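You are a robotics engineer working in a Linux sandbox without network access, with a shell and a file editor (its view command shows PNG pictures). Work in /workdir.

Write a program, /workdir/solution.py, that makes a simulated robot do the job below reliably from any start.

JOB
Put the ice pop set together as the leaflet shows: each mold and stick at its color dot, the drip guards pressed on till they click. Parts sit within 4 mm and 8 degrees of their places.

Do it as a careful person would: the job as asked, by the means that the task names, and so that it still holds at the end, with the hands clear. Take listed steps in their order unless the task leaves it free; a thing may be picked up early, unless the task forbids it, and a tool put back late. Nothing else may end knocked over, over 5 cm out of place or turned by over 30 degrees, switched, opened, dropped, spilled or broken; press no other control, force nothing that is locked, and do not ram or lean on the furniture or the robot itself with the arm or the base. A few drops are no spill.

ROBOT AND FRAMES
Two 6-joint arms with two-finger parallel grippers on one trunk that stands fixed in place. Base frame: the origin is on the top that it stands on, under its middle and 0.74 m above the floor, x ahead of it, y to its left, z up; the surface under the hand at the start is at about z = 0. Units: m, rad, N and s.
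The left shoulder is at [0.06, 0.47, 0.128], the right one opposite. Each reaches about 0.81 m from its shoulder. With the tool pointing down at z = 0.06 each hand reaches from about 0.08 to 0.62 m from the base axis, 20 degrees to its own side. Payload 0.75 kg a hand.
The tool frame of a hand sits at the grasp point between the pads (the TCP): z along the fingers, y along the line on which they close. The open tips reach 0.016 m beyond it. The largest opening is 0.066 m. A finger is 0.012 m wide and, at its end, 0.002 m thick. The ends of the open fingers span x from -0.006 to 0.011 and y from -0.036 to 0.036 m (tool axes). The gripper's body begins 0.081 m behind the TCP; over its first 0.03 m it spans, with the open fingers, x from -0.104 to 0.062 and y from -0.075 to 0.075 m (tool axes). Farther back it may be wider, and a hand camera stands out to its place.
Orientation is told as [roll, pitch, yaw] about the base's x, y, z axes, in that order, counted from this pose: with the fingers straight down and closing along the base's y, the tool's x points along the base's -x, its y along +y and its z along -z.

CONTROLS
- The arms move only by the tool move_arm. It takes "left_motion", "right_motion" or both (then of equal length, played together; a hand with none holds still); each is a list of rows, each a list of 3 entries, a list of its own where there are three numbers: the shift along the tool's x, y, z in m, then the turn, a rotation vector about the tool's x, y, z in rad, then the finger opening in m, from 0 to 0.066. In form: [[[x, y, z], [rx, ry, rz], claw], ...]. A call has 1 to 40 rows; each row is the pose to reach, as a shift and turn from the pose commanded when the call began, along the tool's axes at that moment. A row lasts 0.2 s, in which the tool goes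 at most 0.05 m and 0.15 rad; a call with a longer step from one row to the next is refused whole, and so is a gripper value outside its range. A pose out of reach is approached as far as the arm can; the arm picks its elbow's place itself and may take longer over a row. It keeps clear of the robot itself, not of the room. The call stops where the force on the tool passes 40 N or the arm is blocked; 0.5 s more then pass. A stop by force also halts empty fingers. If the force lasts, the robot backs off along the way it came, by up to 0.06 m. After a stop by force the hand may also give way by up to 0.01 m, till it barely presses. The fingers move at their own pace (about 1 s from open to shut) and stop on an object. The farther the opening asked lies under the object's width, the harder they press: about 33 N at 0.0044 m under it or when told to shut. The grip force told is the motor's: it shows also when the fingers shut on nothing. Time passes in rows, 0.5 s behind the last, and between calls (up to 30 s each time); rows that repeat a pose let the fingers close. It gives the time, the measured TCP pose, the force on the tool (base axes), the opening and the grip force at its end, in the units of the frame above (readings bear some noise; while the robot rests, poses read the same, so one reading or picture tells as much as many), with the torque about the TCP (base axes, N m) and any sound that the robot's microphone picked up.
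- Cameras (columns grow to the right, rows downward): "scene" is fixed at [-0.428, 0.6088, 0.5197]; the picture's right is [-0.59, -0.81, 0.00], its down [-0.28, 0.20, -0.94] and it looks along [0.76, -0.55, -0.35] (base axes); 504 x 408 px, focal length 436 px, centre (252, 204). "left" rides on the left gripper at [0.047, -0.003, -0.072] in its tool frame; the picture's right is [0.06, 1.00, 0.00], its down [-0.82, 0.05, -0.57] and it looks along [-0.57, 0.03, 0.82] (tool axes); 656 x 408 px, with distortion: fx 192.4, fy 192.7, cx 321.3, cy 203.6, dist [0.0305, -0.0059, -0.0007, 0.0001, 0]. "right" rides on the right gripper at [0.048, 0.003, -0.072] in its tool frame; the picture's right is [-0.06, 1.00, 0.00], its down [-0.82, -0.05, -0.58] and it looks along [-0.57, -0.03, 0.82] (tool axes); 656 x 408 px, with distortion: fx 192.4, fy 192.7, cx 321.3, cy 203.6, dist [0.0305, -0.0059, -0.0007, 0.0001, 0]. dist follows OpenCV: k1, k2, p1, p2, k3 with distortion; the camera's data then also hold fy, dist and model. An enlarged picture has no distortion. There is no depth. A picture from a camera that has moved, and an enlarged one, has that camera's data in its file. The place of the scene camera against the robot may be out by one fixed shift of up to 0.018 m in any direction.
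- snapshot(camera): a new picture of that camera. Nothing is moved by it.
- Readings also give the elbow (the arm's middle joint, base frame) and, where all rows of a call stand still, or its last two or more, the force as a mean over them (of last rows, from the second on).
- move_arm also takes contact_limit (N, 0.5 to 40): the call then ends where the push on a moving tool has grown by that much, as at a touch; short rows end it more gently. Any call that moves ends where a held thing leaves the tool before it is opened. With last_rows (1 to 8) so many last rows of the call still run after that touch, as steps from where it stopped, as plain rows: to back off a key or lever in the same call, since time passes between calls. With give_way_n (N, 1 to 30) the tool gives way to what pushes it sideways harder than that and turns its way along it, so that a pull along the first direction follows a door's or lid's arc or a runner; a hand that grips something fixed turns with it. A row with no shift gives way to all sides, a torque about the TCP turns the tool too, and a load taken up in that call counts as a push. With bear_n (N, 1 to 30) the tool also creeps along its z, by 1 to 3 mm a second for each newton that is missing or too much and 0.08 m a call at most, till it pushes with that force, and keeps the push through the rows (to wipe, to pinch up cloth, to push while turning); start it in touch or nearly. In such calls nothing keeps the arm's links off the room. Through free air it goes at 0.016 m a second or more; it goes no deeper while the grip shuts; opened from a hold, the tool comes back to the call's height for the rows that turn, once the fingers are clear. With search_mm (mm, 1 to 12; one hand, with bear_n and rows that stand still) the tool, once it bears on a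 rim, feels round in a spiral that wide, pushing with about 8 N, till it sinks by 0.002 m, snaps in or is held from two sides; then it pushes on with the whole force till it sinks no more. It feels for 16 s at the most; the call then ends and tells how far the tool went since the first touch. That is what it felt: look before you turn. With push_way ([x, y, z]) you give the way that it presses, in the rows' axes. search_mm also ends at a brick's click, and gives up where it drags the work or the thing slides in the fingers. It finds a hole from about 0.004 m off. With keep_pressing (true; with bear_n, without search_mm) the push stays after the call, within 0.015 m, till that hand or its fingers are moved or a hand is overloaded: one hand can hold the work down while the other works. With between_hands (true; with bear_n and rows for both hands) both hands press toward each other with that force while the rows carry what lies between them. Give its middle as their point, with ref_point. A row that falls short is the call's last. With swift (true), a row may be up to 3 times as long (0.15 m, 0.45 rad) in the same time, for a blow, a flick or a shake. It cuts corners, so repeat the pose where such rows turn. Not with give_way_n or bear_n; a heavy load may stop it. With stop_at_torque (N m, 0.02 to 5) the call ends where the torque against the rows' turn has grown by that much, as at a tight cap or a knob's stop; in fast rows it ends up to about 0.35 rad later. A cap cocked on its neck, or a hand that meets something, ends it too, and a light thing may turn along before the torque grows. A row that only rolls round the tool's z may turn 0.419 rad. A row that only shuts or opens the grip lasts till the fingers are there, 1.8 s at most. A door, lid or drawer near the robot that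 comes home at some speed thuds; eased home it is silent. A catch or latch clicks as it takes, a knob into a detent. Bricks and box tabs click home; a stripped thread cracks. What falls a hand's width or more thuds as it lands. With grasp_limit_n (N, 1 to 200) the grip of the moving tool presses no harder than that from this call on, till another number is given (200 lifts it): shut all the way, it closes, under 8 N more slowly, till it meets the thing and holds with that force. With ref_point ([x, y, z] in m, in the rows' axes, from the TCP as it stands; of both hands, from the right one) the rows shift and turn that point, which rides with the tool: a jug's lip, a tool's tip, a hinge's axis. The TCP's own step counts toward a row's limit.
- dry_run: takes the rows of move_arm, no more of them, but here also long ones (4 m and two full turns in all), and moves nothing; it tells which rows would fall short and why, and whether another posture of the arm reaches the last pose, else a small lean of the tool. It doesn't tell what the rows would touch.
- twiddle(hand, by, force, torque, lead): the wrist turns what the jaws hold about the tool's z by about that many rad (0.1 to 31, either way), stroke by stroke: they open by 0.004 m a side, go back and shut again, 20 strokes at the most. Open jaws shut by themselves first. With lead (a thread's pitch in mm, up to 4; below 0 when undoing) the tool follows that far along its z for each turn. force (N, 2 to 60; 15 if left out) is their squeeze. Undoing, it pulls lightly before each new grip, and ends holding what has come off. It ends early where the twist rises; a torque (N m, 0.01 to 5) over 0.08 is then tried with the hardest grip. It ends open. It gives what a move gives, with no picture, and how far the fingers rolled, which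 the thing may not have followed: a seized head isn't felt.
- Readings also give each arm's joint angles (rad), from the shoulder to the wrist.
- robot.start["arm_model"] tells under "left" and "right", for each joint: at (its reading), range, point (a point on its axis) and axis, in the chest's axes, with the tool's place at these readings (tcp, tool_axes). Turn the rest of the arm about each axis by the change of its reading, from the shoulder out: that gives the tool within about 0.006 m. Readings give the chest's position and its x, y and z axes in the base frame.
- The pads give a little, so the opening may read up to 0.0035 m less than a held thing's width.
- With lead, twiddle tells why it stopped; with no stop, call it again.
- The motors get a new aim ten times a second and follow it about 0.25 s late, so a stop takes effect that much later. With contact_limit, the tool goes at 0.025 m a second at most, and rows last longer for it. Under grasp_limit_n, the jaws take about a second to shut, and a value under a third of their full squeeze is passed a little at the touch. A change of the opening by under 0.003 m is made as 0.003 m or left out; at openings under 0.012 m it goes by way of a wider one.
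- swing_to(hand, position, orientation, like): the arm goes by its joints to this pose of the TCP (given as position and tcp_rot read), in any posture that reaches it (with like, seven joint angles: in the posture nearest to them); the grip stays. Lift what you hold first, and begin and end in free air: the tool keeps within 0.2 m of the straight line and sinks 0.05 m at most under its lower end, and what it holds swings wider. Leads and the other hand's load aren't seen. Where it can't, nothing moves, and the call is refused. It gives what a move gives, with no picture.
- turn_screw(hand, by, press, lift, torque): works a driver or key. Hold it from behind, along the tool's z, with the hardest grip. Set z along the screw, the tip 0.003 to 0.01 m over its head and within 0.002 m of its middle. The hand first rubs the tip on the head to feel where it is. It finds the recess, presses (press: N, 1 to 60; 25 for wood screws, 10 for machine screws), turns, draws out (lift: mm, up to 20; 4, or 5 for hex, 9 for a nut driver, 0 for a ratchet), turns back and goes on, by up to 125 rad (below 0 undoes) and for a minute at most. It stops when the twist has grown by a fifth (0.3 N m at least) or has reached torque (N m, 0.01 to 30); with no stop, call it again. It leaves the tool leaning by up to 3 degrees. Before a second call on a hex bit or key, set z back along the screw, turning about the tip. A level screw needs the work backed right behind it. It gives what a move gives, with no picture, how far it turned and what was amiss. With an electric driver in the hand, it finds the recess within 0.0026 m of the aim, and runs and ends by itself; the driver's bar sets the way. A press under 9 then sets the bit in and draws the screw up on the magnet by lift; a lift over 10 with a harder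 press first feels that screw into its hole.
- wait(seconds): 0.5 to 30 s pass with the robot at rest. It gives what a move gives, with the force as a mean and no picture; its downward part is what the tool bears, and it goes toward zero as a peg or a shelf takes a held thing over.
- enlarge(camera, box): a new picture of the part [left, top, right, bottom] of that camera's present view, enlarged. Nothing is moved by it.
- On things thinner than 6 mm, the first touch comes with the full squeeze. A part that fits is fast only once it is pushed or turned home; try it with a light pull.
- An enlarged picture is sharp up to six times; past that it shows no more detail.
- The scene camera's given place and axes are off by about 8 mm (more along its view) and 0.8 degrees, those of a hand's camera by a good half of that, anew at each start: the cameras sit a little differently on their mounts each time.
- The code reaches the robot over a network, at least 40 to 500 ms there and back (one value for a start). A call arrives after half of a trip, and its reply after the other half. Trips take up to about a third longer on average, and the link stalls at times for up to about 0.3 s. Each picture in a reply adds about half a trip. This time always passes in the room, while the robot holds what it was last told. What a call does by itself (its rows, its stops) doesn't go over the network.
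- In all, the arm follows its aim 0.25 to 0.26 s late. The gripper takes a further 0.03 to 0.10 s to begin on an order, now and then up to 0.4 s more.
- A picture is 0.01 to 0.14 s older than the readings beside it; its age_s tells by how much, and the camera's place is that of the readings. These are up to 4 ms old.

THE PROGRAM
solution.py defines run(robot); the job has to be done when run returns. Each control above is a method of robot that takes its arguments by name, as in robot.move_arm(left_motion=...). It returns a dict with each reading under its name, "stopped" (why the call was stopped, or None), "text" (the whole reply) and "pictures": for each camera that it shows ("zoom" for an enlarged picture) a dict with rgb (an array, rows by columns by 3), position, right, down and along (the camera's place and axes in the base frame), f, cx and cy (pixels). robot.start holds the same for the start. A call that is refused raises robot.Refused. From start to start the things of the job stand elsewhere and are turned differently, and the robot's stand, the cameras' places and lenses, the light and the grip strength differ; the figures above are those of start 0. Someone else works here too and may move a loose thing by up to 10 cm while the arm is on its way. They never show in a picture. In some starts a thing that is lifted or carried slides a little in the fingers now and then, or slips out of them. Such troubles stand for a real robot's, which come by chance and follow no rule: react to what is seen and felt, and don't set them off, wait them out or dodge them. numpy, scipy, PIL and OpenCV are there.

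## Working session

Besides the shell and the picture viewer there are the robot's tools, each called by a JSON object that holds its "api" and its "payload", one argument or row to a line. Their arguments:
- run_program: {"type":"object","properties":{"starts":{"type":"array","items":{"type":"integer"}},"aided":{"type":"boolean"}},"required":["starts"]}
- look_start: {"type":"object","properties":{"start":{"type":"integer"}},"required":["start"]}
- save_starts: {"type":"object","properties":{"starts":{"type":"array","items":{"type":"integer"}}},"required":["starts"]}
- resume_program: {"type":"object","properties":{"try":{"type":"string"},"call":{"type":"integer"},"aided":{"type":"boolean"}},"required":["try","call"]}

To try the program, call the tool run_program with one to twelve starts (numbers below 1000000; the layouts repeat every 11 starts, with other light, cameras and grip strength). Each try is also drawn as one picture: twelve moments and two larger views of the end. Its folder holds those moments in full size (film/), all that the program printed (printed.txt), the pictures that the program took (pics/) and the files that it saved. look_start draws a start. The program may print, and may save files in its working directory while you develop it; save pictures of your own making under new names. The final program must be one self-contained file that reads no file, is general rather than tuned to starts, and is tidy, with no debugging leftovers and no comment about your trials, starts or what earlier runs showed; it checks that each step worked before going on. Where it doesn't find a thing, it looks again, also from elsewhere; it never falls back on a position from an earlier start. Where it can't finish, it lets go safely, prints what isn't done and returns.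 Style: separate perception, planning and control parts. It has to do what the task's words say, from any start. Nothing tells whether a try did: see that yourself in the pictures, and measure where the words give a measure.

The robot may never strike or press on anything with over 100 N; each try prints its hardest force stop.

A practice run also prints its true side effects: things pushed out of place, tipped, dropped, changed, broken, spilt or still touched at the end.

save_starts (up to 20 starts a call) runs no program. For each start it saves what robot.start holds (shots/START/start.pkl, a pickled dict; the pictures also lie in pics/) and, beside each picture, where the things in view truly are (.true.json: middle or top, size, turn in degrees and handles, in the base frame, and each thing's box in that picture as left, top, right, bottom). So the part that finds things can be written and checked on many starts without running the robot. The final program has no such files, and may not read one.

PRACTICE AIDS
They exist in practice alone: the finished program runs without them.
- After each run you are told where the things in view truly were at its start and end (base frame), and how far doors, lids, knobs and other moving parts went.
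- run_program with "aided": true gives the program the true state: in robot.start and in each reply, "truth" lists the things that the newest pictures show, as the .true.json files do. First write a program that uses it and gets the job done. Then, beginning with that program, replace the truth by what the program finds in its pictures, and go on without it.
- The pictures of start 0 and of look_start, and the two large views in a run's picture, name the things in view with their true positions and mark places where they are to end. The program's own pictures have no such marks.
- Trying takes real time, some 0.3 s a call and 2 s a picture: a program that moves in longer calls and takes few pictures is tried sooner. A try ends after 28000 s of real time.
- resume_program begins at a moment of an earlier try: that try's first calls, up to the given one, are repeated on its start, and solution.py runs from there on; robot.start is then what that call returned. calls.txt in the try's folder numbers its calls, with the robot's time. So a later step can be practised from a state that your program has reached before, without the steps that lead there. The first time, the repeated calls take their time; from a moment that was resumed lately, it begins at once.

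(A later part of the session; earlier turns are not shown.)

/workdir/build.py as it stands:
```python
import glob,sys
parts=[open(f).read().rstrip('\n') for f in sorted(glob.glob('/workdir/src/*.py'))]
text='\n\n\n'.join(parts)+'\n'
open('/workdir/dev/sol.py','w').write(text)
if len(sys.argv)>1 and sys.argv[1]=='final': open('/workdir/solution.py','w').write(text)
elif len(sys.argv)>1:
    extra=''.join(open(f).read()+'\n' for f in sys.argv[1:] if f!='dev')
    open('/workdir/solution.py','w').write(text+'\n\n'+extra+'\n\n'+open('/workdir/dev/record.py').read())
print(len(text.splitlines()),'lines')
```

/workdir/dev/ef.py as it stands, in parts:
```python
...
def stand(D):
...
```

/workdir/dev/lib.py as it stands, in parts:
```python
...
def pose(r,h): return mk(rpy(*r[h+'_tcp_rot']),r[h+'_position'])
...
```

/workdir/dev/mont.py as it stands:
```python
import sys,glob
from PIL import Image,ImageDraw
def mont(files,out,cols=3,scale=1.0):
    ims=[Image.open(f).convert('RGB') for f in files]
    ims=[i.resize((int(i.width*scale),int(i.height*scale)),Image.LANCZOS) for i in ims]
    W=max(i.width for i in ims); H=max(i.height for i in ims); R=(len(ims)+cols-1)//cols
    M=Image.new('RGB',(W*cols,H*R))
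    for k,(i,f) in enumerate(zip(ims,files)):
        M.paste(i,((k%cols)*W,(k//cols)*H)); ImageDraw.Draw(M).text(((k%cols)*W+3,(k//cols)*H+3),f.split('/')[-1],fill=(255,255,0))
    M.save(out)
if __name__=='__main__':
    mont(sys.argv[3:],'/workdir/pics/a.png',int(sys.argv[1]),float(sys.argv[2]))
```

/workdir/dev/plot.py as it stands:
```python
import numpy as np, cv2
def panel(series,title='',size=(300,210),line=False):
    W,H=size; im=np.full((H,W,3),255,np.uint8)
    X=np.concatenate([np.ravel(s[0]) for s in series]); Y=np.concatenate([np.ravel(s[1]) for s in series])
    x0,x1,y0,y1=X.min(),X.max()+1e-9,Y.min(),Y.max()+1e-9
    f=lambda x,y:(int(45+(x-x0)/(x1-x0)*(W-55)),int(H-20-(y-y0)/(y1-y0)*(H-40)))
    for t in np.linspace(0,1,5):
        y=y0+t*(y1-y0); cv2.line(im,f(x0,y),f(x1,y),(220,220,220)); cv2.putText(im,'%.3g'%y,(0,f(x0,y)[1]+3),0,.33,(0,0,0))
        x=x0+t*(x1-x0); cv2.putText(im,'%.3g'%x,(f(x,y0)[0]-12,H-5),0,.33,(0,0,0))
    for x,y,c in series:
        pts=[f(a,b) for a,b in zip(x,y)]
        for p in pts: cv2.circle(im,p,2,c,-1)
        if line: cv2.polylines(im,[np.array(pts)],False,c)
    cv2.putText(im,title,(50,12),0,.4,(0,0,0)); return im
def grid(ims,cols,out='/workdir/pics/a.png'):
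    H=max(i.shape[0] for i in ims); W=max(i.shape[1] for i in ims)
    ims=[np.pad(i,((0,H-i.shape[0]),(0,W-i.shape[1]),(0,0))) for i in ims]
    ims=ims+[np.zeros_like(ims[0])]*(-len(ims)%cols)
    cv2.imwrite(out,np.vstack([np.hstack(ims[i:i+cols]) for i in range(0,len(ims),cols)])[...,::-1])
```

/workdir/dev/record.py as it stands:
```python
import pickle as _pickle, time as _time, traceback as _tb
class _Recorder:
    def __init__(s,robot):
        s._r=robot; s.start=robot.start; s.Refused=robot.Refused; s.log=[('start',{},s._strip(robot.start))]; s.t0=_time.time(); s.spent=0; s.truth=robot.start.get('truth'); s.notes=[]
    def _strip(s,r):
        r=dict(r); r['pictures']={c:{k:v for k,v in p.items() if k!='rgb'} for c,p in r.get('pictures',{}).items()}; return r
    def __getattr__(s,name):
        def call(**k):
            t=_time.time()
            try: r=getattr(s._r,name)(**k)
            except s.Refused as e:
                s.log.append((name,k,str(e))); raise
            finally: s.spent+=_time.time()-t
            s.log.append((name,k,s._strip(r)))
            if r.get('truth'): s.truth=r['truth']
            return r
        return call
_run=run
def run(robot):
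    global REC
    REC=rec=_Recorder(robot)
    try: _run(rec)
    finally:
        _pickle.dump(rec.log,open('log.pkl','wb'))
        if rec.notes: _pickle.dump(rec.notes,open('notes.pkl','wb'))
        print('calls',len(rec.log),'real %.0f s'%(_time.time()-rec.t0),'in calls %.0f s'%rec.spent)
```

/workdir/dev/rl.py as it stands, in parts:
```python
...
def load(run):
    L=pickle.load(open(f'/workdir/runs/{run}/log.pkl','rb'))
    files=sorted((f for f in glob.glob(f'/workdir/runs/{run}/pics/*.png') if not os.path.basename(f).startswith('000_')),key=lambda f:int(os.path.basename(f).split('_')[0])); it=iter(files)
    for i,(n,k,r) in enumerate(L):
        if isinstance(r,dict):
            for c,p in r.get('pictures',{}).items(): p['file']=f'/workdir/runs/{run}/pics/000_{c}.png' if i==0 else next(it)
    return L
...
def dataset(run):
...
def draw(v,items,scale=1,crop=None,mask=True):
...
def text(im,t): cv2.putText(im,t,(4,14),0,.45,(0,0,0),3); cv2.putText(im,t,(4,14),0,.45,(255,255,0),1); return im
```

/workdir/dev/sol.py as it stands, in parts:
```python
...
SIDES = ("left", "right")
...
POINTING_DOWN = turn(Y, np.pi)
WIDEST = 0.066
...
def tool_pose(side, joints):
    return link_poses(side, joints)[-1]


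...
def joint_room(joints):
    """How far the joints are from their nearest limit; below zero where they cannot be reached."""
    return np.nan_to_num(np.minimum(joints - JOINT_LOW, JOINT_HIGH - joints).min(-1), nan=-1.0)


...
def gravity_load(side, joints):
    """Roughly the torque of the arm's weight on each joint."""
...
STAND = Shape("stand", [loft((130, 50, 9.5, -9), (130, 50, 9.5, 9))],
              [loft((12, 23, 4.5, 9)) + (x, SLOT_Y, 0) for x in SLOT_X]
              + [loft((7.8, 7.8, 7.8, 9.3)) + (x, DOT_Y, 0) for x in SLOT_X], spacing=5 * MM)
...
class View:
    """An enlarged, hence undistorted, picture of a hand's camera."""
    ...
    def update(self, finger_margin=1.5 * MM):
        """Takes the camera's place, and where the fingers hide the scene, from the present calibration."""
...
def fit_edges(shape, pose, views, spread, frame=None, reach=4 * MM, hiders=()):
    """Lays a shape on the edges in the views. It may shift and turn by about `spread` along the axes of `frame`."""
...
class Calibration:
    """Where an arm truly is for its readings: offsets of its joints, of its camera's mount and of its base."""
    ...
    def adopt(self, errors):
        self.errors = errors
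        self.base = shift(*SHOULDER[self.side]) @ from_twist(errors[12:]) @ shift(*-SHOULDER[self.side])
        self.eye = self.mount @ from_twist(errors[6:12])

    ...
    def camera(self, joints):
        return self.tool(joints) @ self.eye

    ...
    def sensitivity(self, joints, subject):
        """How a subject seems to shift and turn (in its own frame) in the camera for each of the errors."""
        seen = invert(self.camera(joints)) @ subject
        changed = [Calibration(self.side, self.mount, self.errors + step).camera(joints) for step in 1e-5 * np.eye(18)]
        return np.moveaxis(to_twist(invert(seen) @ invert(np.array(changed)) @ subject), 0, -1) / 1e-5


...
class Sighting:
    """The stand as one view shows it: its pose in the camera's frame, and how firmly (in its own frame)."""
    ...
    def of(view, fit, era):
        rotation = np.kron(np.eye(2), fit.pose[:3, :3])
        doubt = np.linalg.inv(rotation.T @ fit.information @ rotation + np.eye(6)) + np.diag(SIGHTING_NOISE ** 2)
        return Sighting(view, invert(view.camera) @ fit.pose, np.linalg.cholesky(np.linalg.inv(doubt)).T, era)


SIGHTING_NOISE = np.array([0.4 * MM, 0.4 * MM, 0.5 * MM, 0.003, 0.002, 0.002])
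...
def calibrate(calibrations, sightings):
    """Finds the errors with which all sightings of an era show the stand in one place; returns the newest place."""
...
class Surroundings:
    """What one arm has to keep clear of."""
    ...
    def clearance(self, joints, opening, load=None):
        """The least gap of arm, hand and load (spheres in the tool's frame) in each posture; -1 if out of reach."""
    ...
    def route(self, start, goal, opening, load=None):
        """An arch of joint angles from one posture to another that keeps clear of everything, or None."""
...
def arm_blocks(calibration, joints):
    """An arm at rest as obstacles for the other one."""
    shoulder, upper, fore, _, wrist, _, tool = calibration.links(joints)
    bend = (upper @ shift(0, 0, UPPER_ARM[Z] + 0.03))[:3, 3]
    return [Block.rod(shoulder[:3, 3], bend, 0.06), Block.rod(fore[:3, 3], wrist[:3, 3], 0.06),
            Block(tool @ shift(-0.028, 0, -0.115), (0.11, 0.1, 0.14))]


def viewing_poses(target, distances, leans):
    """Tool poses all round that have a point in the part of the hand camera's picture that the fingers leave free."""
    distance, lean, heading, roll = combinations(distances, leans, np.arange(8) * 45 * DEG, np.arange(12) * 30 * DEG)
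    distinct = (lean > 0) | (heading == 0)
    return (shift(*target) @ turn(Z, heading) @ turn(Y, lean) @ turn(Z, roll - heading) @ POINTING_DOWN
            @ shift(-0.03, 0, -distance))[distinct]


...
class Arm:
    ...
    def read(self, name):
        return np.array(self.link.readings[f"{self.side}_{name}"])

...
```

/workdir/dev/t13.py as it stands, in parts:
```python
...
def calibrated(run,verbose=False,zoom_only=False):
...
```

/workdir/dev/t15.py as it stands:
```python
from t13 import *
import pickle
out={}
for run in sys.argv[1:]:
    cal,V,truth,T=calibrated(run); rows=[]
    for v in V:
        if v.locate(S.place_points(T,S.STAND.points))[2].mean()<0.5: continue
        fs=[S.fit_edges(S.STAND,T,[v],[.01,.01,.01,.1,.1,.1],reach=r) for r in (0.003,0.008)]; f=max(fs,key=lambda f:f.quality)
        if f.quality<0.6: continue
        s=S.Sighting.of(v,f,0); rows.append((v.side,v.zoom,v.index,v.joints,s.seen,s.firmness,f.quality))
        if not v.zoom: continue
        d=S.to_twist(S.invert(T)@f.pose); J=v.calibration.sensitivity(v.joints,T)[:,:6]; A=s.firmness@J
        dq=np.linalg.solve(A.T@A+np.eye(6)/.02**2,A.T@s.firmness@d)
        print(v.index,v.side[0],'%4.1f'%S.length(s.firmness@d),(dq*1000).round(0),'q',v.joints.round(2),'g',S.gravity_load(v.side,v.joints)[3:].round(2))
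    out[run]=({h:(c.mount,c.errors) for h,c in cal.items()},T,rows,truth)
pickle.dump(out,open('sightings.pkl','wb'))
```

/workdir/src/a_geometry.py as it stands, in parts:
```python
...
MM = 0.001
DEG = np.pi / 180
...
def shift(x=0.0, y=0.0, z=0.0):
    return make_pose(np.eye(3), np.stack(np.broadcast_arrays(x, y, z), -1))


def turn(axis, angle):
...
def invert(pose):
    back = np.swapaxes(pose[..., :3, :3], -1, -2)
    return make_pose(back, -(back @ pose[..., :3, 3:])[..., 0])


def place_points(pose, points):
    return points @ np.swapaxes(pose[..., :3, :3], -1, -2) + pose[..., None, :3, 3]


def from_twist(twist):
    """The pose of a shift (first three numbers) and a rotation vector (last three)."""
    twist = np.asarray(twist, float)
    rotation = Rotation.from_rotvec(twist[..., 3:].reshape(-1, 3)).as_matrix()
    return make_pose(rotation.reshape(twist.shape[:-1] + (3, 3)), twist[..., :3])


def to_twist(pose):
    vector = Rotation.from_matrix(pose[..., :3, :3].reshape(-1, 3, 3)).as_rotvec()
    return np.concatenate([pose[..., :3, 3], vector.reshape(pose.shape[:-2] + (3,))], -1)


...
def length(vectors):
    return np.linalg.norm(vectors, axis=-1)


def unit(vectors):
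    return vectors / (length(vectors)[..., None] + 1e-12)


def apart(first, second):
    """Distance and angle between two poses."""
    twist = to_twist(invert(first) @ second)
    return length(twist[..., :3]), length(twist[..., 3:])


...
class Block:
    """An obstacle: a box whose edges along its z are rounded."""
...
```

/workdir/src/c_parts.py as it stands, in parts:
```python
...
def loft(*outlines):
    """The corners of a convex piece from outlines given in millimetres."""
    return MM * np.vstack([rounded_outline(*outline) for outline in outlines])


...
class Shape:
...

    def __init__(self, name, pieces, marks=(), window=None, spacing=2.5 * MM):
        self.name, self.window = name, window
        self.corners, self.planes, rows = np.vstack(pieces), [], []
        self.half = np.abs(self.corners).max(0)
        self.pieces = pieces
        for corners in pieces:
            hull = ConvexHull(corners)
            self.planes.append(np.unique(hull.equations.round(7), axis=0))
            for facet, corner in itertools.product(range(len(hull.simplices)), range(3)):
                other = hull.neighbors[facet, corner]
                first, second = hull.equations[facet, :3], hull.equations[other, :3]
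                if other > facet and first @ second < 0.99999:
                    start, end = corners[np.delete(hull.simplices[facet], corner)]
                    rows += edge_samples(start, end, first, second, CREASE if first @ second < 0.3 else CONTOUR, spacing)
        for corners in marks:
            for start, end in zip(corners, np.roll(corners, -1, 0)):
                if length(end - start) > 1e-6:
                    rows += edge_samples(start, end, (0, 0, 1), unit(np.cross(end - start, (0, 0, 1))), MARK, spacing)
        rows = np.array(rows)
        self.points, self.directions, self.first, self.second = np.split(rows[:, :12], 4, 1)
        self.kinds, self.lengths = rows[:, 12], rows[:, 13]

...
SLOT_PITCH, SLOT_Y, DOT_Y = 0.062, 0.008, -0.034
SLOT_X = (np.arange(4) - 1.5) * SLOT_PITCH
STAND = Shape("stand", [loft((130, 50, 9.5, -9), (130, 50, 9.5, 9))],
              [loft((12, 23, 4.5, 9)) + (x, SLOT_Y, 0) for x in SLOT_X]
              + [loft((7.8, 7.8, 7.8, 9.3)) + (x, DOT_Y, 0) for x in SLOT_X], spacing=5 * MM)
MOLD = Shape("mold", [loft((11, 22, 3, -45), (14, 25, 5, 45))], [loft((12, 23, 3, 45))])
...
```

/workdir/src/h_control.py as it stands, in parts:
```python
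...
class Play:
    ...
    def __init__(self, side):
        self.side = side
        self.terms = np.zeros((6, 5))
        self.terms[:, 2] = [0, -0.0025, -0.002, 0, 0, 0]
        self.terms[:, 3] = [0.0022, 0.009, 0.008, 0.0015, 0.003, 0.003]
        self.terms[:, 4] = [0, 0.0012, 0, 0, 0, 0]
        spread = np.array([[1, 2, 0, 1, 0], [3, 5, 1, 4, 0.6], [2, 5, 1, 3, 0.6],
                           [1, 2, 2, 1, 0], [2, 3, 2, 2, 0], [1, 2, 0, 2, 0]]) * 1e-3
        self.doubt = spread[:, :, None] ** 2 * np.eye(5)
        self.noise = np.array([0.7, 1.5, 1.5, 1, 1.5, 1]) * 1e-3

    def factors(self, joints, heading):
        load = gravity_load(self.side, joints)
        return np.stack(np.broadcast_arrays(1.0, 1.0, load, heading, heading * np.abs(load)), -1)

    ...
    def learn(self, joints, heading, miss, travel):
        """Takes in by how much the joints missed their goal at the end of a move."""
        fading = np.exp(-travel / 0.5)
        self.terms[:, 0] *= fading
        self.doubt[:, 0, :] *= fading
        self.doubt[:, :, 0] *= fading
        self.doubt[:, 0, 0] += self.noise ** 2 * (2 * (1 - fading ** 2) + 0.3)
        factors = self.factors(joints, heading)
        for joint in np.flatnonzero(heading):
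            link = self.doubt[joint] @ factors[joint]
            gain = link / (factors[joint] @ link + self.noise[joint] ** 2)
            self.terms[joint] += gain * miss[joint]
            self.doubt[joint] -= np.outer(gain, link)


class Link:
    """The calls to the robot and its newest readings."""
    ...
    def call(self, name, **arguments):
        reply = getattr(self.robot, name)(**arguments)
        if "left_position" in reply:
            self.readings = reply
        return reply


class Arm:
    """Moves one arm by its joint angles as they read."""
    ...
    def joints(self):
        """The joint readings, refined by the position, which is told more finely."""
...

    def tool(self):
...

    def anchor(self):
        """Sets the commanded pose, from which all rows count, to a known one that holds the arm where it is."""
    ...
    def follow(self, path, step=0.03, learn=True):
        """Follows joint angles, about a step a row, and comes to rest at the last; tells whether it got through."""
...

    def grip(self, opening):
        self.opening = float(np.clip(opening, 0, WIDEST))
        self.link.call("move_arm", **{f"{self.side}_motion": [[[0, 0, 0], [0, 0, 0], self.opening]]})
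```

View /workdir/pics/a.png

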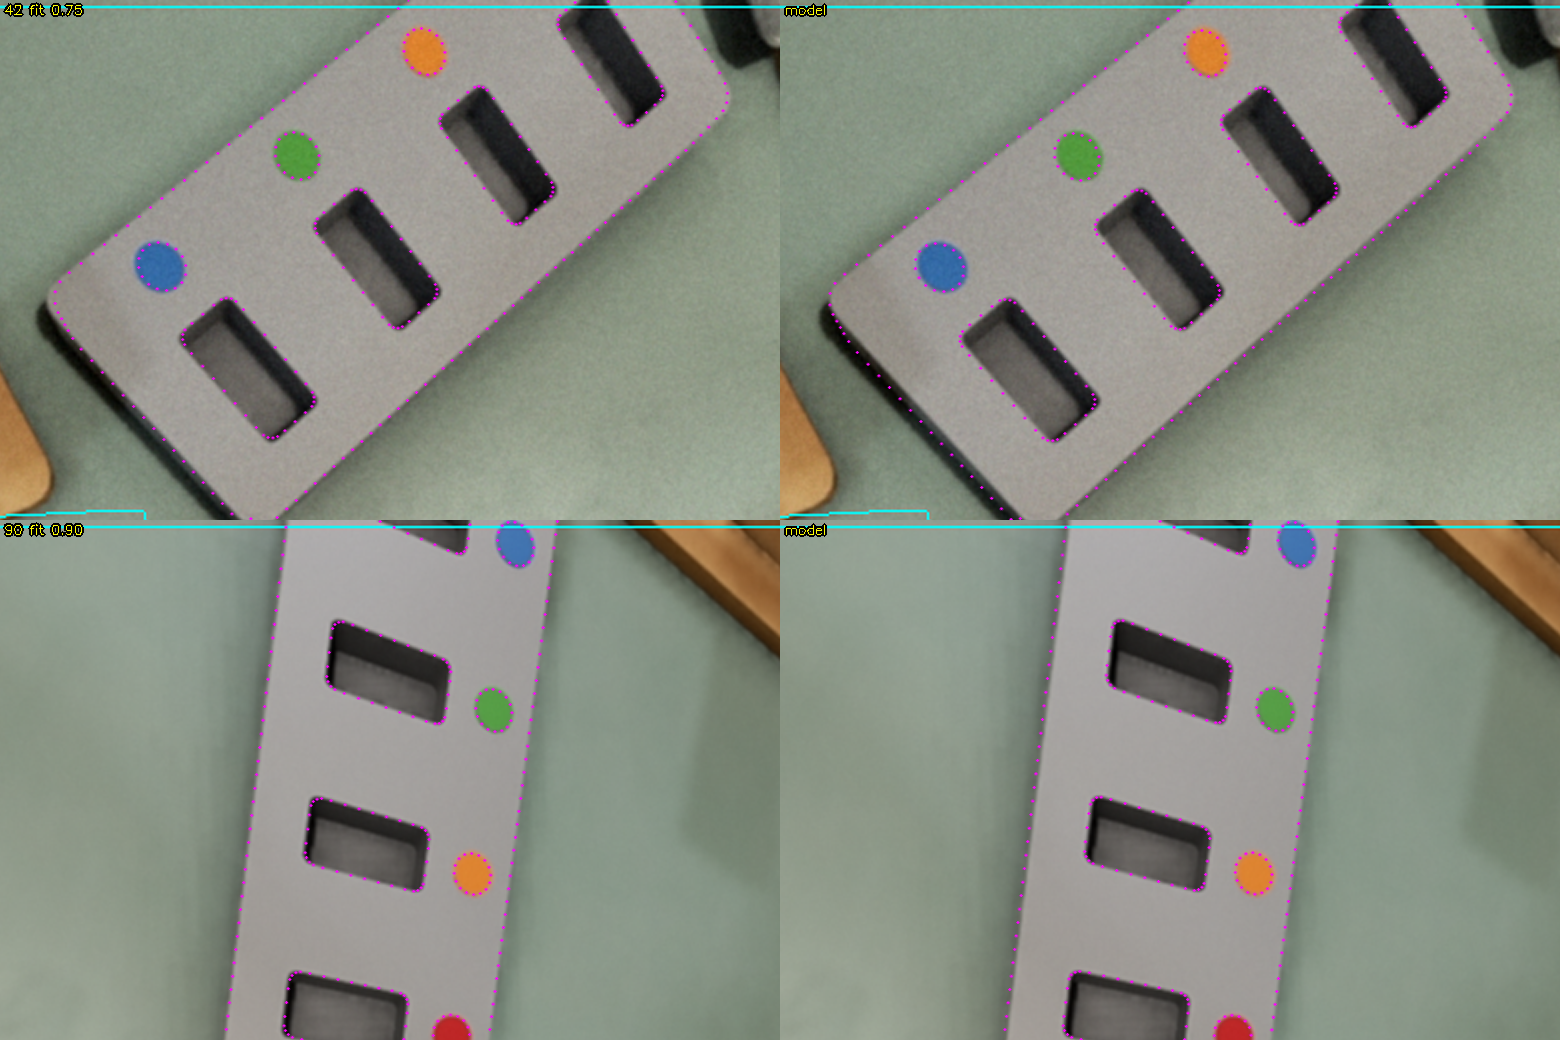

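```bash
cd /workdir && python - <<'E'
s=open('src/c_parts.py').read()
s=s.replace("def __init__(self, name, pieces, marks=(), window=None, spacing=2.5 * MM):","def __init__(self, name, pieces, marks=(), window=None, spacing=2.5 * MM, marks_only=False):")
s=s.replace("if other > facet and first @ second < 0.99999:","if other > facet and first @ second < 0.99999 and not marks_only:")
s=s.replace("""              [loft((12, 23, 4.5, 9)) + (x, SLOT_Y, 0) for x in SLOT_X]
              + [loft((7.8, 7.8, 7.8, 9.3)) + (x, DOT_Y, 0) for x in SLOT_X], spacing=5 * MM)""","""              [loft((130, 50, 9.5, 9))] + [loft((12, 23, 4.5, 9)) + (x, SLOT_Y, 0) for x in SLOT_X]
              + [loft((7.8, 7.8, 7.8, 9.3)) + (x, DOT_Y, 0) for x in SLOT_X], spacing=5 * MM, marks_only=True)""")
open('src/c_parts.py','w').write(s)
E
python build.py; cd dev; python t15.py 015_start22 015_start23 015_start28 | awk '$3>2.5'; cat > t16.py <<'E'
from rl import *
D=pickle.load(open('sightings.pkl','rb'))
from scipy.optimize import least_squares
def fit(run,side,mode):
    cals,T,rows,truth=D[run]; mount,e0=cals[side]; rows=[r for r in rows if r[0]==side and r[1]]
    q=np.array([r[3] for r in rows]); seen=np.array([r[4] for r in rows]); F=np.array([r[5] for r in rows]); g=S.gravity_load(side,q)
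    def res(p,raw=False):
        c=S.Calibration(side,mount,p[:18]); Tt=T@S.from_twist([p[18],p[19],0,0,0,p[20]]); dq=0*q
        if 'flex' in mode: dq=dq+p[21:27]*g/np.array([1,4,3,.4,.4,1])
        if 'lash' in mode: dq=dq+p[27:33]*np.tanh(g/0.02)
        d=S.to_twist(S.invert(Tt)@c.camera(q+dq)@seen); r=(F@d[...,None])[...,0]
        if raw: return d,r
        return np.r_[r.ravel(),p[:18]/S.Calibration.SPREAD,p[21:]/.01]
    p=least_squares(res,np.r_[e0,np.zeros(15)],x_scale=.01).x; d,r=res(p,True)
    print(run[4:],side,mode,'misfit',S.length(r).round(1),'rms',(d.std(0)*1000).round(1),(p[21:27]*1000).round(0) if 'flex' in mode else '',(p[27:]*1000).round(0) if 'lash' in mode else '')
for run in D:
    for side in S.SIDES:
        for mode in ('','flex','lash'): fit(run,side,mode)
E
python t16.py
```

```text
783 lines
start22 left  misfit [1.1 1.  1.7 1.4 2.2 1.2 1.3 1.1 0.8] rms [0.3 0.2 0.4 1.6 1.  1.2]  
start22 left flex misfit [1.  1.1 1.8 1.4 1.7 1.2 1.1 1.1 0.7] rms [0.3 0.2 0.3 1.4 1.3 1.1] [ 0. -1. -1. -2.  1. -1.] 
start22 left lash misfit [1.  1.3 1.9 1.3 1.8 1.1 1.2 0.9 0.8] rms [0.3 0.2 0.4 1.5 1.2 1.3]  [ 0.  0.  0. -0.  1. -1.]
start22 right  misfit [1.  1.2 1.2 1.3 1.3 1.1 0.6 0.7 0.7] rms [0.2 0.1 0.3 2.9 1.3 0.7]  
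start22 right flex misfit [1.  1.1 0.9 1.2 1.3 1.1 0.6 0.7 0.8] rms [0.2 0.1 0.2 2.8 1.3 0.6] [-0.  1.  0.  2.  2. -2.] 
start22 right lash misfit [1.1 1.1 1.  1.2 1.1 1.1 0.6 0.7 0.8] rms [0.2 0.1 0.3 2.6 1.3 0.4]  [ 0.  1. -0.  0.  0. -1.]
start23 left  misfit [1.1 0.8 0.9 1.6 0.7 1.2 0.5 0.7 1.2] rms [0.3 0.1 0.3 1.7 0.9 0.6]  
start23 left flex misfit [1.2 0.6 0.8 1.5 0.7 1.  0.4 0.7 1. ] rms [0.2 0.2 0.3 1.5 0.8 0.6] [-0. -1. -1.  1.  1.  0.] 
start23 left lash misfit [1.1 0.8 0.9 1.6 0.7 1.1 0.5 0.7 1.1] rms [0.2 0.1 0.3 1.7 0.9 0.6]  [ 0.  0. -1. -0. -0.  0.]
start23 right  misfit [1.8 0.4 1.2 1.2 0.7 1.7 1.5 0.9 1.6] rms [0.2 0.1 0.2 3.8 1.7 0.9]  
start23 right flex misfit [1.5 0.8 1.1 1.2 0.8 1.6 1.2 1.1 1.4] rms [0.1 0.1 0.2 3.7 1.6 1. ] [-0.  1.  2.  1.  2. -0.] 
start23 right lash misfit [1.6 0.8 1.1 1.1 0.7 1.5 1.3 1.1 1.3] rms [0.1 0.1 0.2 3.7 1.6 0.9]  [-0. -2. -1. -0.  1. -0.]
start28 left  misfit [0.6 1.1 0.9 1.5 1.7 0.8 1.2 1.  0.5] rms [0.2 0.1 0.3 2.4 1.5 0.6]  
start28 left flex misfit [0.5 0.9 1.  1.4 1.6 0.7 1.  1.  0.5] rms [0.1 0.1 0.3 2.3 1.5 0.5] [-0. -1.  2. -0. -2. -0.] 
start28 left lash misfit [0.6 1.1 0.9 1.5 1.7 0.8 1.2 1.1 0.5] rms [0.2 0.1 0.3 2.3 1.5 0.5]  [ 0.  1.  1.  0. -0. -0.]
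start28 right  misfit [1.3 0.9 1.  0.8 1.2 0.8 0.8 1.5 1.5] rms [0.2 0.2 0.3 2.1 1.3 0.6]  
start28 right flex misfit [1.4 1.  1.  0.8 1.1 0.8 0.8 1.4 1.4] rms [0.2 0.2 0.3 2.1 1.4 0.6] [0. 1. 2. 2. 0. 1.] 
start28 right lash misfit [1.3 0.9 0.8 0.9 1.2 0.8 0.7 1.4 1.4] rms [0.2 0.2 0.3 2.1 1.4 0.6]  [-0.  1.  1.  1.  0.  0.]
```

```bash
cd /workdir
grep -n "class Cal" -A22 dev/lib.py; grep -n "def views" -A22 dev/ef.py; ls runs/005_start0 runs/008_start0 runs/011_start0; ls runs/005_start0/pics/*.png | wc -l;  ls runs/008_start0/pics/*.png | wc -l; ls runs/011_start0/pics/*.png | wc -l; python dev/mont.py 6 0.4 runs/005_start0/pics/*zoom.png
```

```text
113:class Cal:
114-    def __init__(s,name): s.d=pickle.load(open(f'/workdir/dev/cal_{name}.pkl','rb')); s.S=s.d['S']
115-    def cmd(s,T,h):
116-        o,X,B,X0=s.d[h]; return fk(ik(inv(B)@T,h)-o,h)
117-    def tool(s,T,h):
118-        o,X,B,X0=s.d[h]; return B@fk(ik(T,h)+o,h)
119-    def cam(s,p,h):
120-        o,X,B,X0=s.d[h]; return s.tool(campose(p)@inv(X0),h)@X
59:def views(run):
60-    L=pickle.load(open(f'/workdir/runs/{run}/log.pkl','rb')); out=[]; r=L[0][2]; last=None
61-    for name,k,rep,cmd in L:
62-        if 'left_position' in rep: r=rep
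63-        if name in('snapshot','enlarge'):
64-            p=list(rep['pictures'].values())[0]; out.append(dict(h=k['camera'],p=p,r=r,cmd=cmd,zoom=name=='enlarge',truth=rep.get('truth')))
65-    return L[0][2],out
66-def fingermask(p,h):
67-    m=np.zeros(p['rgb'].shape[:2],np.uint8)
68-    g=cv2.GaussianBlur(p['rgb'].max(2),(0,0),2)<45
69-    g[:130]=0
70-    return cv2.dilate(g.astype(np.uint8),np.ones((7,7)))>0
71-SD=dict(a=.13,b=.05,r=.008,pitch=.06,sa=.0115,sb=.0225,sr=.003,sy=.006,dy=-.033,dr=.007)
72-def stand(D):
73-    def m(cam):
74-        out=[]
75-        P,T,N=loop(D['a'],D['b'],D['r'],.018,50,20,3); out.append((P,T,((cam-P)*N).sum(1)<0))
76-        for i in range(4):
77-            x=(i-1.5)*D['pitch']
78-            P,T,N=loop(D['sa'],D['sb'],D['sr'],.018,6,12,2,(x,D['sy'])); out.append((P,T,np.ones(len(P),bool)))
79-            P,T,N=loop(D['dr'],D['dr'],D['dr'],.0184,0,0,5,(x,D['dy'])); out.append((P,T,np.ones(len(P),bool)))
80-        return [np.concatenate(x) for x in zip(*out)]
81-    return m
runs/005_start0:
calls.txt
film
film.png
log.pkl
pics
printed.txt
solution.py

runs/008_start0:
calls.txt
film
film.png
log.pkl
pics
printed.txt
solution.py

runs/011_start0:
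calls.txt
film
film.png
pics
printed.txt
solution.py
20
37
34
```

View /workdir/pics/a.png

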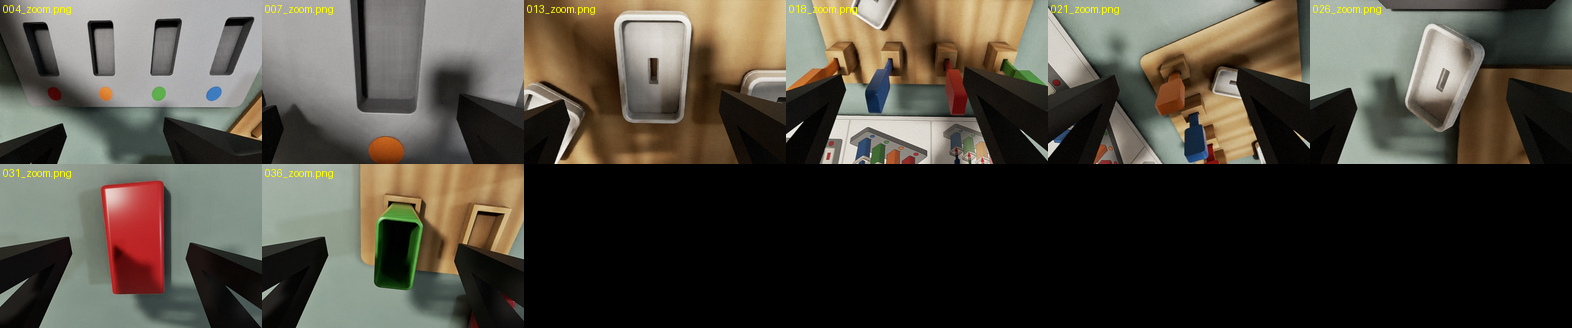

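```bash
cd /workdir && python - <<'E'
s=open('src/h_control.py').read()
s=s.replace("""        self.terms[:, 2] = [0, -0.0025, -0.002, 0, 0, 0]
        self.terms[:, 3] = [0.0022, 0.009, 0.008, 0.0015, 0.003, 0.003]
        self.terms[:, 4] = [0, 0.0012, 0, 0, 0, 0]
""","""        self.terms[:, 1:] = 1e-3 * np.array([(0, 0, 2.7, 0), (-3, -3.4, 9, 1.4), (-6, 0, 5, 0),
                                             (0, -10, 1.5, 0), (0, 0, 2, 0), (0, 0, 3, 0)])
""")
s=s.replace("""            gain = link / (factors[joint] @ link + self.noise[joint] ** 2)
""","""            expected = factors[joint] @ link + self.noise[joint] ** 2
            gain = link / max(expected, miss[joint] ** 2 / 6)
""")
s=s.replace('''    def grip(self, opening):''','''    def settle(self, goal, point=(0, 0, 0), tolerance=0.5 * MM):
        """Corrects the posture till a point that rides with the tool is where it would be at the goal."""
        for _ in range(4):
            places = place_points(tool_pose(self.side, np.array([goal, self.joints()])), np.array([point]))[:, 0]
            if length(places[0] - places[1]) < tolerance:
                return True
            if not self.follow([goal]):
                break
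        return False

    def look(self, box):
        reply = self.link.call("enlarge", camera=self.side, box=list(box))
        return View(reply["pictures"]["zoom"], self.calibration, float(self.read("opening")))

    def grip(self, opening):''')
open('src/h_control.py','w').write(s)
E
cat > dev/x_close.py <<'E'
NEAR=[130,0,526,246]
def truth_blocks(truth):
    B=[]
    for t in truth:
        c=np.array(t['centre']); s=np.array(t['size']); top=t['foot_top_z'][1]
        if t['tilt']<5: B.append(Block(shift(*c)@turn(Z,t['yaw']*DEG),s/2))
        else: r=length(s)/2; B.append(Block(shift(*c[:2],top/2),(r,r,top/2),r))
    return B
def run(robot):
    link=Link(robot); arms={s:Arm(link,s) for s in SIDES}
    truth=robot.start['truth']; T={t['name']:t for t in truth}
    def around(a):
        o=arms['left' if a.side=='right' else 'right']
        return Surroundings(a.calibration,arm_blocks(o.calibration,o.joints())+truth_blocks(truth))
    def go(a,q):
        p=around(a).route(a.joints(),q,a.opening)
        if p is None: print('no route',a.side); return False
        ok=a.follow(p); robot.notes.append((len(robot.log),a.side,q,a.joints()))
        return ok
    def park(a): go(a,a.calibration.joints(shift(0.2,0.33*(1 if a.side=='left' else -1),0.33)@POINTING_DOWN))
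    for a in arms.values(): a.anchor()
    for a in arms.values(): park(a)
    st=T['ice pop stand']; stand=shift(*st['centre'])@turn(Z,st['yaw']*DEG); sightings=[]; cals=[a.calibration for a in arms.values()]
    for a in arms.values():
        qs=a.calibration.joints(viewing_poses(stand[:3,3],[0.17,0.23],np.array([0,20,38])*DEG))
        qs=qs[(around(a).clearance(qs,WIDEST)>0.025)&(joint_room(qs)>0.1)]
        S=a.calibration.sensitivity(qs,stand)/SIGHTING_NOISE[:,None]
        S=np.concatenate([S,np.broadcast_to(np.eye(6)[:,[0,1,5]]/SIGHTING_NOISE[:,None],(len(qs),6,3))],-1)
        info=np.diag(1/np.r_[Calibration.SPREAD,.01,.01,.05]**2); add=np.swapaxes(S,1,2)@S; chosen=[]
        for k in range(7):
            i=np.argmax(np.linalg.slogdet(info+add)[1]); chosen.append(i); info=info+add[i]; add[i]=0
        while chosen:
            i=min(chosen,key=lambda i:np.abs(qs[i]-a.joints()).max()); chosen.remove(i)
            if go(a,qs[i]):
                v=a.look(NEAR); v.update(0.005)
                f=max((fit_edges(STAND,stand,[v],[.008,.008,.008,.04,.04,.04],frame=v.camera,reach=r) for r in (0.03,0.015,0.006)),key=lambda f:f.quality)
                f=fit_edges(STAND,f.pose,[v],[.01,.01,.01,.1,.1,.1],reach=0.002); print(a.side,'%.2f'%f.quality,end=' ')
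                if f.quality>0.6: sightings.append(Sighting.of(v,f,0)); stand=calibrate(cals,sightings)
        print('misfit',np.round([s.misfit for s in sightings],1))
        if a.side=='left': targets=[((0.472,0.3,0.014),0.07),((0.352,0.158,0.07),0.09),((0.3,0.2,0.01),0.2)]
        else: targets=[((0.245,-0.319,0.02),0.06),((0.35,-0.256,0.085),0.08),((0.201,-0.481,0.013),0.06)]
        for target,d in targets:
            qs=a.calibration.joints(viewing_poses(target,[d],np.array([0,30,55,70])*DEG if d<0.2 else [0]))
            qs=qs[(around(a).clearance(qs,WIDEST)>0.015)&(joint_room(qs)>0.1)]
            dirs=unit(a.calibration.camera(qs)[:,:3,3]-target); chosen=[np.argmax(dirs[:,2])]
            for k in range(4 if d<0.2 else 0): chosen.append(np.argmin((dirs@dirs[chosen].T).max(1)))
            while chosen:
                i=min(chosen,key=lambda i:np.abs(qs[i]-a.joints()).max()); chosen.remove(i)
                if go(a,qs[i]):
                    errs=[]
                    for k in range(3):
                        errs.append(round(1000*apart(a.calibration.tool(qs[i]),a.tool())[0],1))
                        if errs[-1]<0.4: break
                        a.follow([qs[i]]); robot.notes.append((len(robot.log),a.side,qs[i],a.joints()))
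                    print(errs,end=' '); a.look(NEAR)
        park(a)
    for a in arms.values(): print((a.play.terms*1000).round(1))
    robot.notes.append({a.side:a.calibration.errors for a in arms.values()})
E
python build.py dev dev/x_close.py
```

```text
797 lines
```

{"api": "run_program", "payload": {
  "starts": [0],
  "aided": true
}}

```text
start 0: the program ran to its end; ended at 326 s after 158 calls; force stops 0; side effects: none; picture: runs/016_start0/film.png
truly, at the start (base frame, m): ice pop stand middle [0.239, -0.045, 0.009], turned 107.0 degrees; ice pop mold middle [0.472, 0.3, 0.012], turned -170.0 degrees; ice pop stick middle [0.35, -0.318, 0.064], turned -90.0 degrees; ice pop mold middle [0.216, 0.189, 0.053], turned 94.0 degrees; ice pop stick middle [0.35, -0.444, 0.064], turned -90.0 degrees; ice pop mold middle [0.352, 0.158, 0.053], turned -90.0 degrees; ice pop stick middle [0.35, -0.256, 0.064], turned -90.0 degrees; ice pop mold middle [0.275, 0.279, 0.053], turned -139.0 degrees; ice pop stick middle [0.35, -0.382, 0.064], turned -90.0 degrees; drip guard middle [0.262, -0.239, 0.017], turned -179.0 degrees; drip guard middle [0.245, -0.319, 0.017], turned -90.0 degrees; drip guard middle [0.285, -0.392, 0.017], turned -124.0 degrees; drip guard middle [0.201, -0.481, 0.013], turned -109.0 degrees; stick board middle [0.295, -0.35, 0.022], turned -90.0 degrees; leaflet middle [0.554, -0.396, 0.133], turned -89.0 degrees; mold board middle [0.3, 0.2, 0.012], turned -90.0 degrees
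truly, at the end (base frame, m): ice pop stand middle [0.239, -0.045, 0.009], turned 107.0 degrees; ice pop mold middle [0.501, 0.231, 0.012], turned -167.0 degrees; ice pop stick middle [0.35, -0.318, 0.064], turned -90.0 degrees; ice pop mold middle [0.216, 0.189, 0.053], turned 94.0 degrees; ice pop stick middle [0.35, -0.444, 0.064], turned -90.0 degrees; ice pop mold middle [0.352, 0.158, 0.053], turned -90.0 degrees; ice pop stick middle [0.35, -0.256, 0.064], turned -90.0 degrees; ice pop mold middle [0.275, 0.279, 0.053], turned -139.0 degrees; ice pop stick middle [0.35, -0.382, 0.064], turned -90.0 degrees; drip guard middle [0.262, -0.239, 0.017], turned -179.0 degrees; drip guard middle [0.245, -0.319, 0.017], turned -90.0 degrees; drip guard middle [0.285, -0.392, 0.017], turned -124.0 degrees; drip guard middle [0.201, -0.481, 0.013], turned -109.0 degrees; stick board middle [0.295, -0.35, 0.022], turned -90.0 degrees; mold board middle [0.3, 0.2, 0.012], turned -90.0 degrees; leaflet middle [0.554, -0.396, 0.133], turned -89.0 degrees
left 0.94 left 0.95 left 0.97 left 0.99 left 0.96 left 0.94 left 0.93 misfit [1.1 0.6 1.3 1.4 1.2 1.2 0.6]
[np.float64(1.7), np.float64(0.4), np.float64(0.4)] [np.float64(2.0), np.float64(0.6), np.float64(0.4)] [np.float64(0.6), np.float64(1.2), np.float64(1.5)] [np.float64(1.3), np.float64(2.3), np.float64(0.6)] [np.float64(0.4), np.float64(0.8), np.float64(0.2)] [np.float64(0.5), np.float64(0.3)] [np.float64(1.2), np.float64(0.8), np.float64(0.9)] [np.float64(2.6), np.float64(1.1), np.float64(1.6)] [np.float64(3.0), np.float64(2.2), np.float64(2.0)] [np.float64(1.7), np.float64(1.1), np.float64(0.7)] [np.float64(1.2), np.float64(1.1), np.float64(0.9)] right 0.98 right 0.98 right 0.94 right 0.91 right 0.95 right 0.97 right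 0.97 misfit [1.1 0.6 1.3 1.4 1.1 1.2 0.6 1.1 0.8 0.6 1.6 1.2 0.7 1.2]
[np.float64(1.9), np.float64(0.6), np.float64(0.7)] [np.float64(1.2), np.float64(1.5), np.float64(0.5)] [np.float64(0.9), np.float64(0.5), np.float64(0.4)] [np.float64(0.9), np.float64(0.7), np.float64(0.5)] [np.float64(0.7), np.float64(0.7), np.float64(0.2)] [np.float64(0.6), np.float64(1.1), np.float64(0.8)] [np.float64(0.9), np.float64(0.4), np.float64(0.5)] [np.float64(1.0), np.float64(0.8), np.float64(0.7)] [np.float64(1.3), np.float64(1.5), np.float64(0.4)] [np.float64(0.7), np.float64(0.2)] [np.float64(0.9), np.float64(1.1), np.float64(1.0)] [np.float64(0.8), np.float64(0.6), np.float64(1.5)] [np.float64(0.4), np.float64(0.8), np.float64(0.6)] [np.float64(0.7), np.float64(0.9), np.float64(0.7)] [np.float64(1.0), np.float64(0.5), np.float64(0.5)] [[ -2.    0.6   0.    1.6   0. ]
 [  0.6  -3.7  -3.4  10.4   1.4]
 [  0.   -3.4  -0.    7.3  -0.5]
 [  1.2  -0.1 -13.3   1.6   0. ]
 [ -1.4  -0.9  -1.4   1.9   0. ]
 [  0.4  -0.5   0.    2.9   0. ]]
[[  1.1   0.3   0.    2.5   0. ]
 [ -0.8  -4.4  -3.1   9.3   1.8]
 [  1.5  -2.8  -0.6   5.    0.4]
 [ -1.2  -0.2 -14.7   1.3   0. ]
 [ -2.   -0.6  -2.3   2.7   0. ]
 [  0.9   0.9   0.    2.4   0. ]]
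calls 159 real 370 s in calls 366 s
```

```bash
cd /workdir/dev && cat >> rl.py <<'E'
def calibrated_dataset(run):
    cal,V,truth=dataset(run); e=pickle.load(open(f'/workdir/runs/{run}/notes.pkl','rb'))[-1]
    for h in cal: cal[h].adopt(e[h])
    for v in V: v.update()
    return cal,V,truth
E
python - <<'E'
from rl import *
from plot import grid
cal,V,truth=calibrated_dataset('016_start0')
W=V[7:18]+V[25:]
grid([text(draw(v,[],0.48),'%d %s'%(V.index(v),v.side)) for v in W],5)
E
```

```text
(no output)
```

View /workdir/pics/a.png

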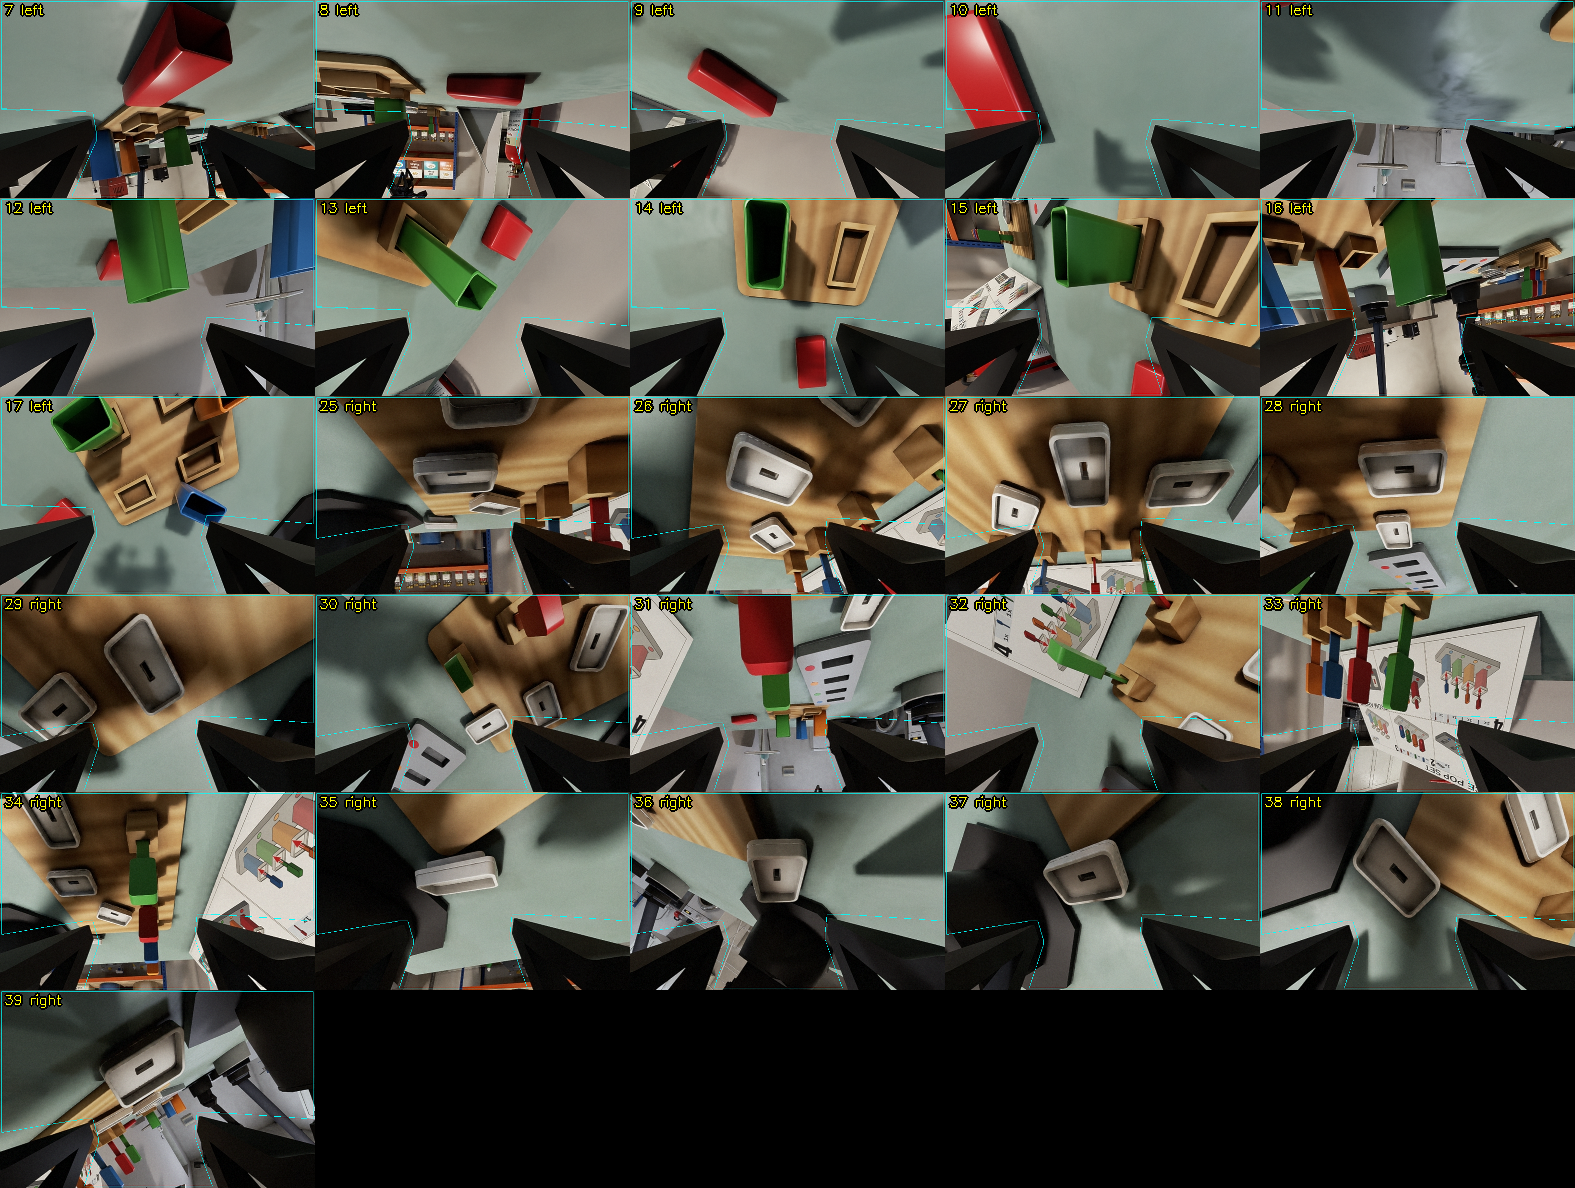

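```bash
cd /workdir/dev && cat > t17.py <<'E'
from rl import *
from plot import grid
import sys
cal,V,truth=calibrated_dataset('016_start0'); D=S.DEG
CASES={'mold':(S.MOLD,S.shift(.352,.158,.053)@S.turn(2,-90*D),[12,13,14,15,16]),
 'lying':(S.MOLD,S.shift(.501,.231,.012)@S.turn(2,-167*D)@S.turn(1,88*D),[7,8,9,10,13,14]),
 'guard':(S.GUARD,S.shift(.245,-.319,.017)@S.turn(2,-90*D),[25,26,27,28,29]),
 'stick':(S.STICK,S.shift(.35,-.256,.064)@S.turn(2,-90*D),[30,31,32,33,34]),
 'tilted':(S.GUARD,S.shift(.201,-.481,.013)@S.turn(2,-109*D)@S.turn(1,35*D),[35,36,37,38,39])}
def show(name,sh=None,scale=2,crop=(520,460),fixed=None):
    s0,T,idx=CASES[name]; sh=sh or s0; vs=[V[i] for i in idx]
    if name=='lying': starts=[T@S.turn(0,a) for a in (0,np.pi)]
    elif name=='tilted': starts=[S.shift(*T[:3,3])@S.turn(2,-109*D)@S.turn(ax,a*D) for ax in (0,1) for a in (-35,35)]
    else: starts=[T]
    f=max((S.fit_edges(sh,t,vs,[.004]*3+[.08]*3,reach=.008) for t in starts),key=lambda f:f.quality)
    print(name,'q %.2f'%f.quality,f.pose[:3,3]*1000,f.pose[:3,2])
    return [text(draw(v,[(sh,f.pose)],scale,crop,False),str(i)) for i,v in zip(idx,vs)],f
if __name__=='__main__':
    grid(sum([show(n)[0][:3 if len(sys.argv)>2 else 6] for n in sys.argv[1:]],[]),3)
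E
python t17.py guard tilted
```

```text
guard q 0.71 [ 243.057 -322.706   17.043] [-0.002  0.005  1.   ]
tilted q 0.71 [ 198.158 -485.074   13.147] [-0.181 -0.533  0.826]
```

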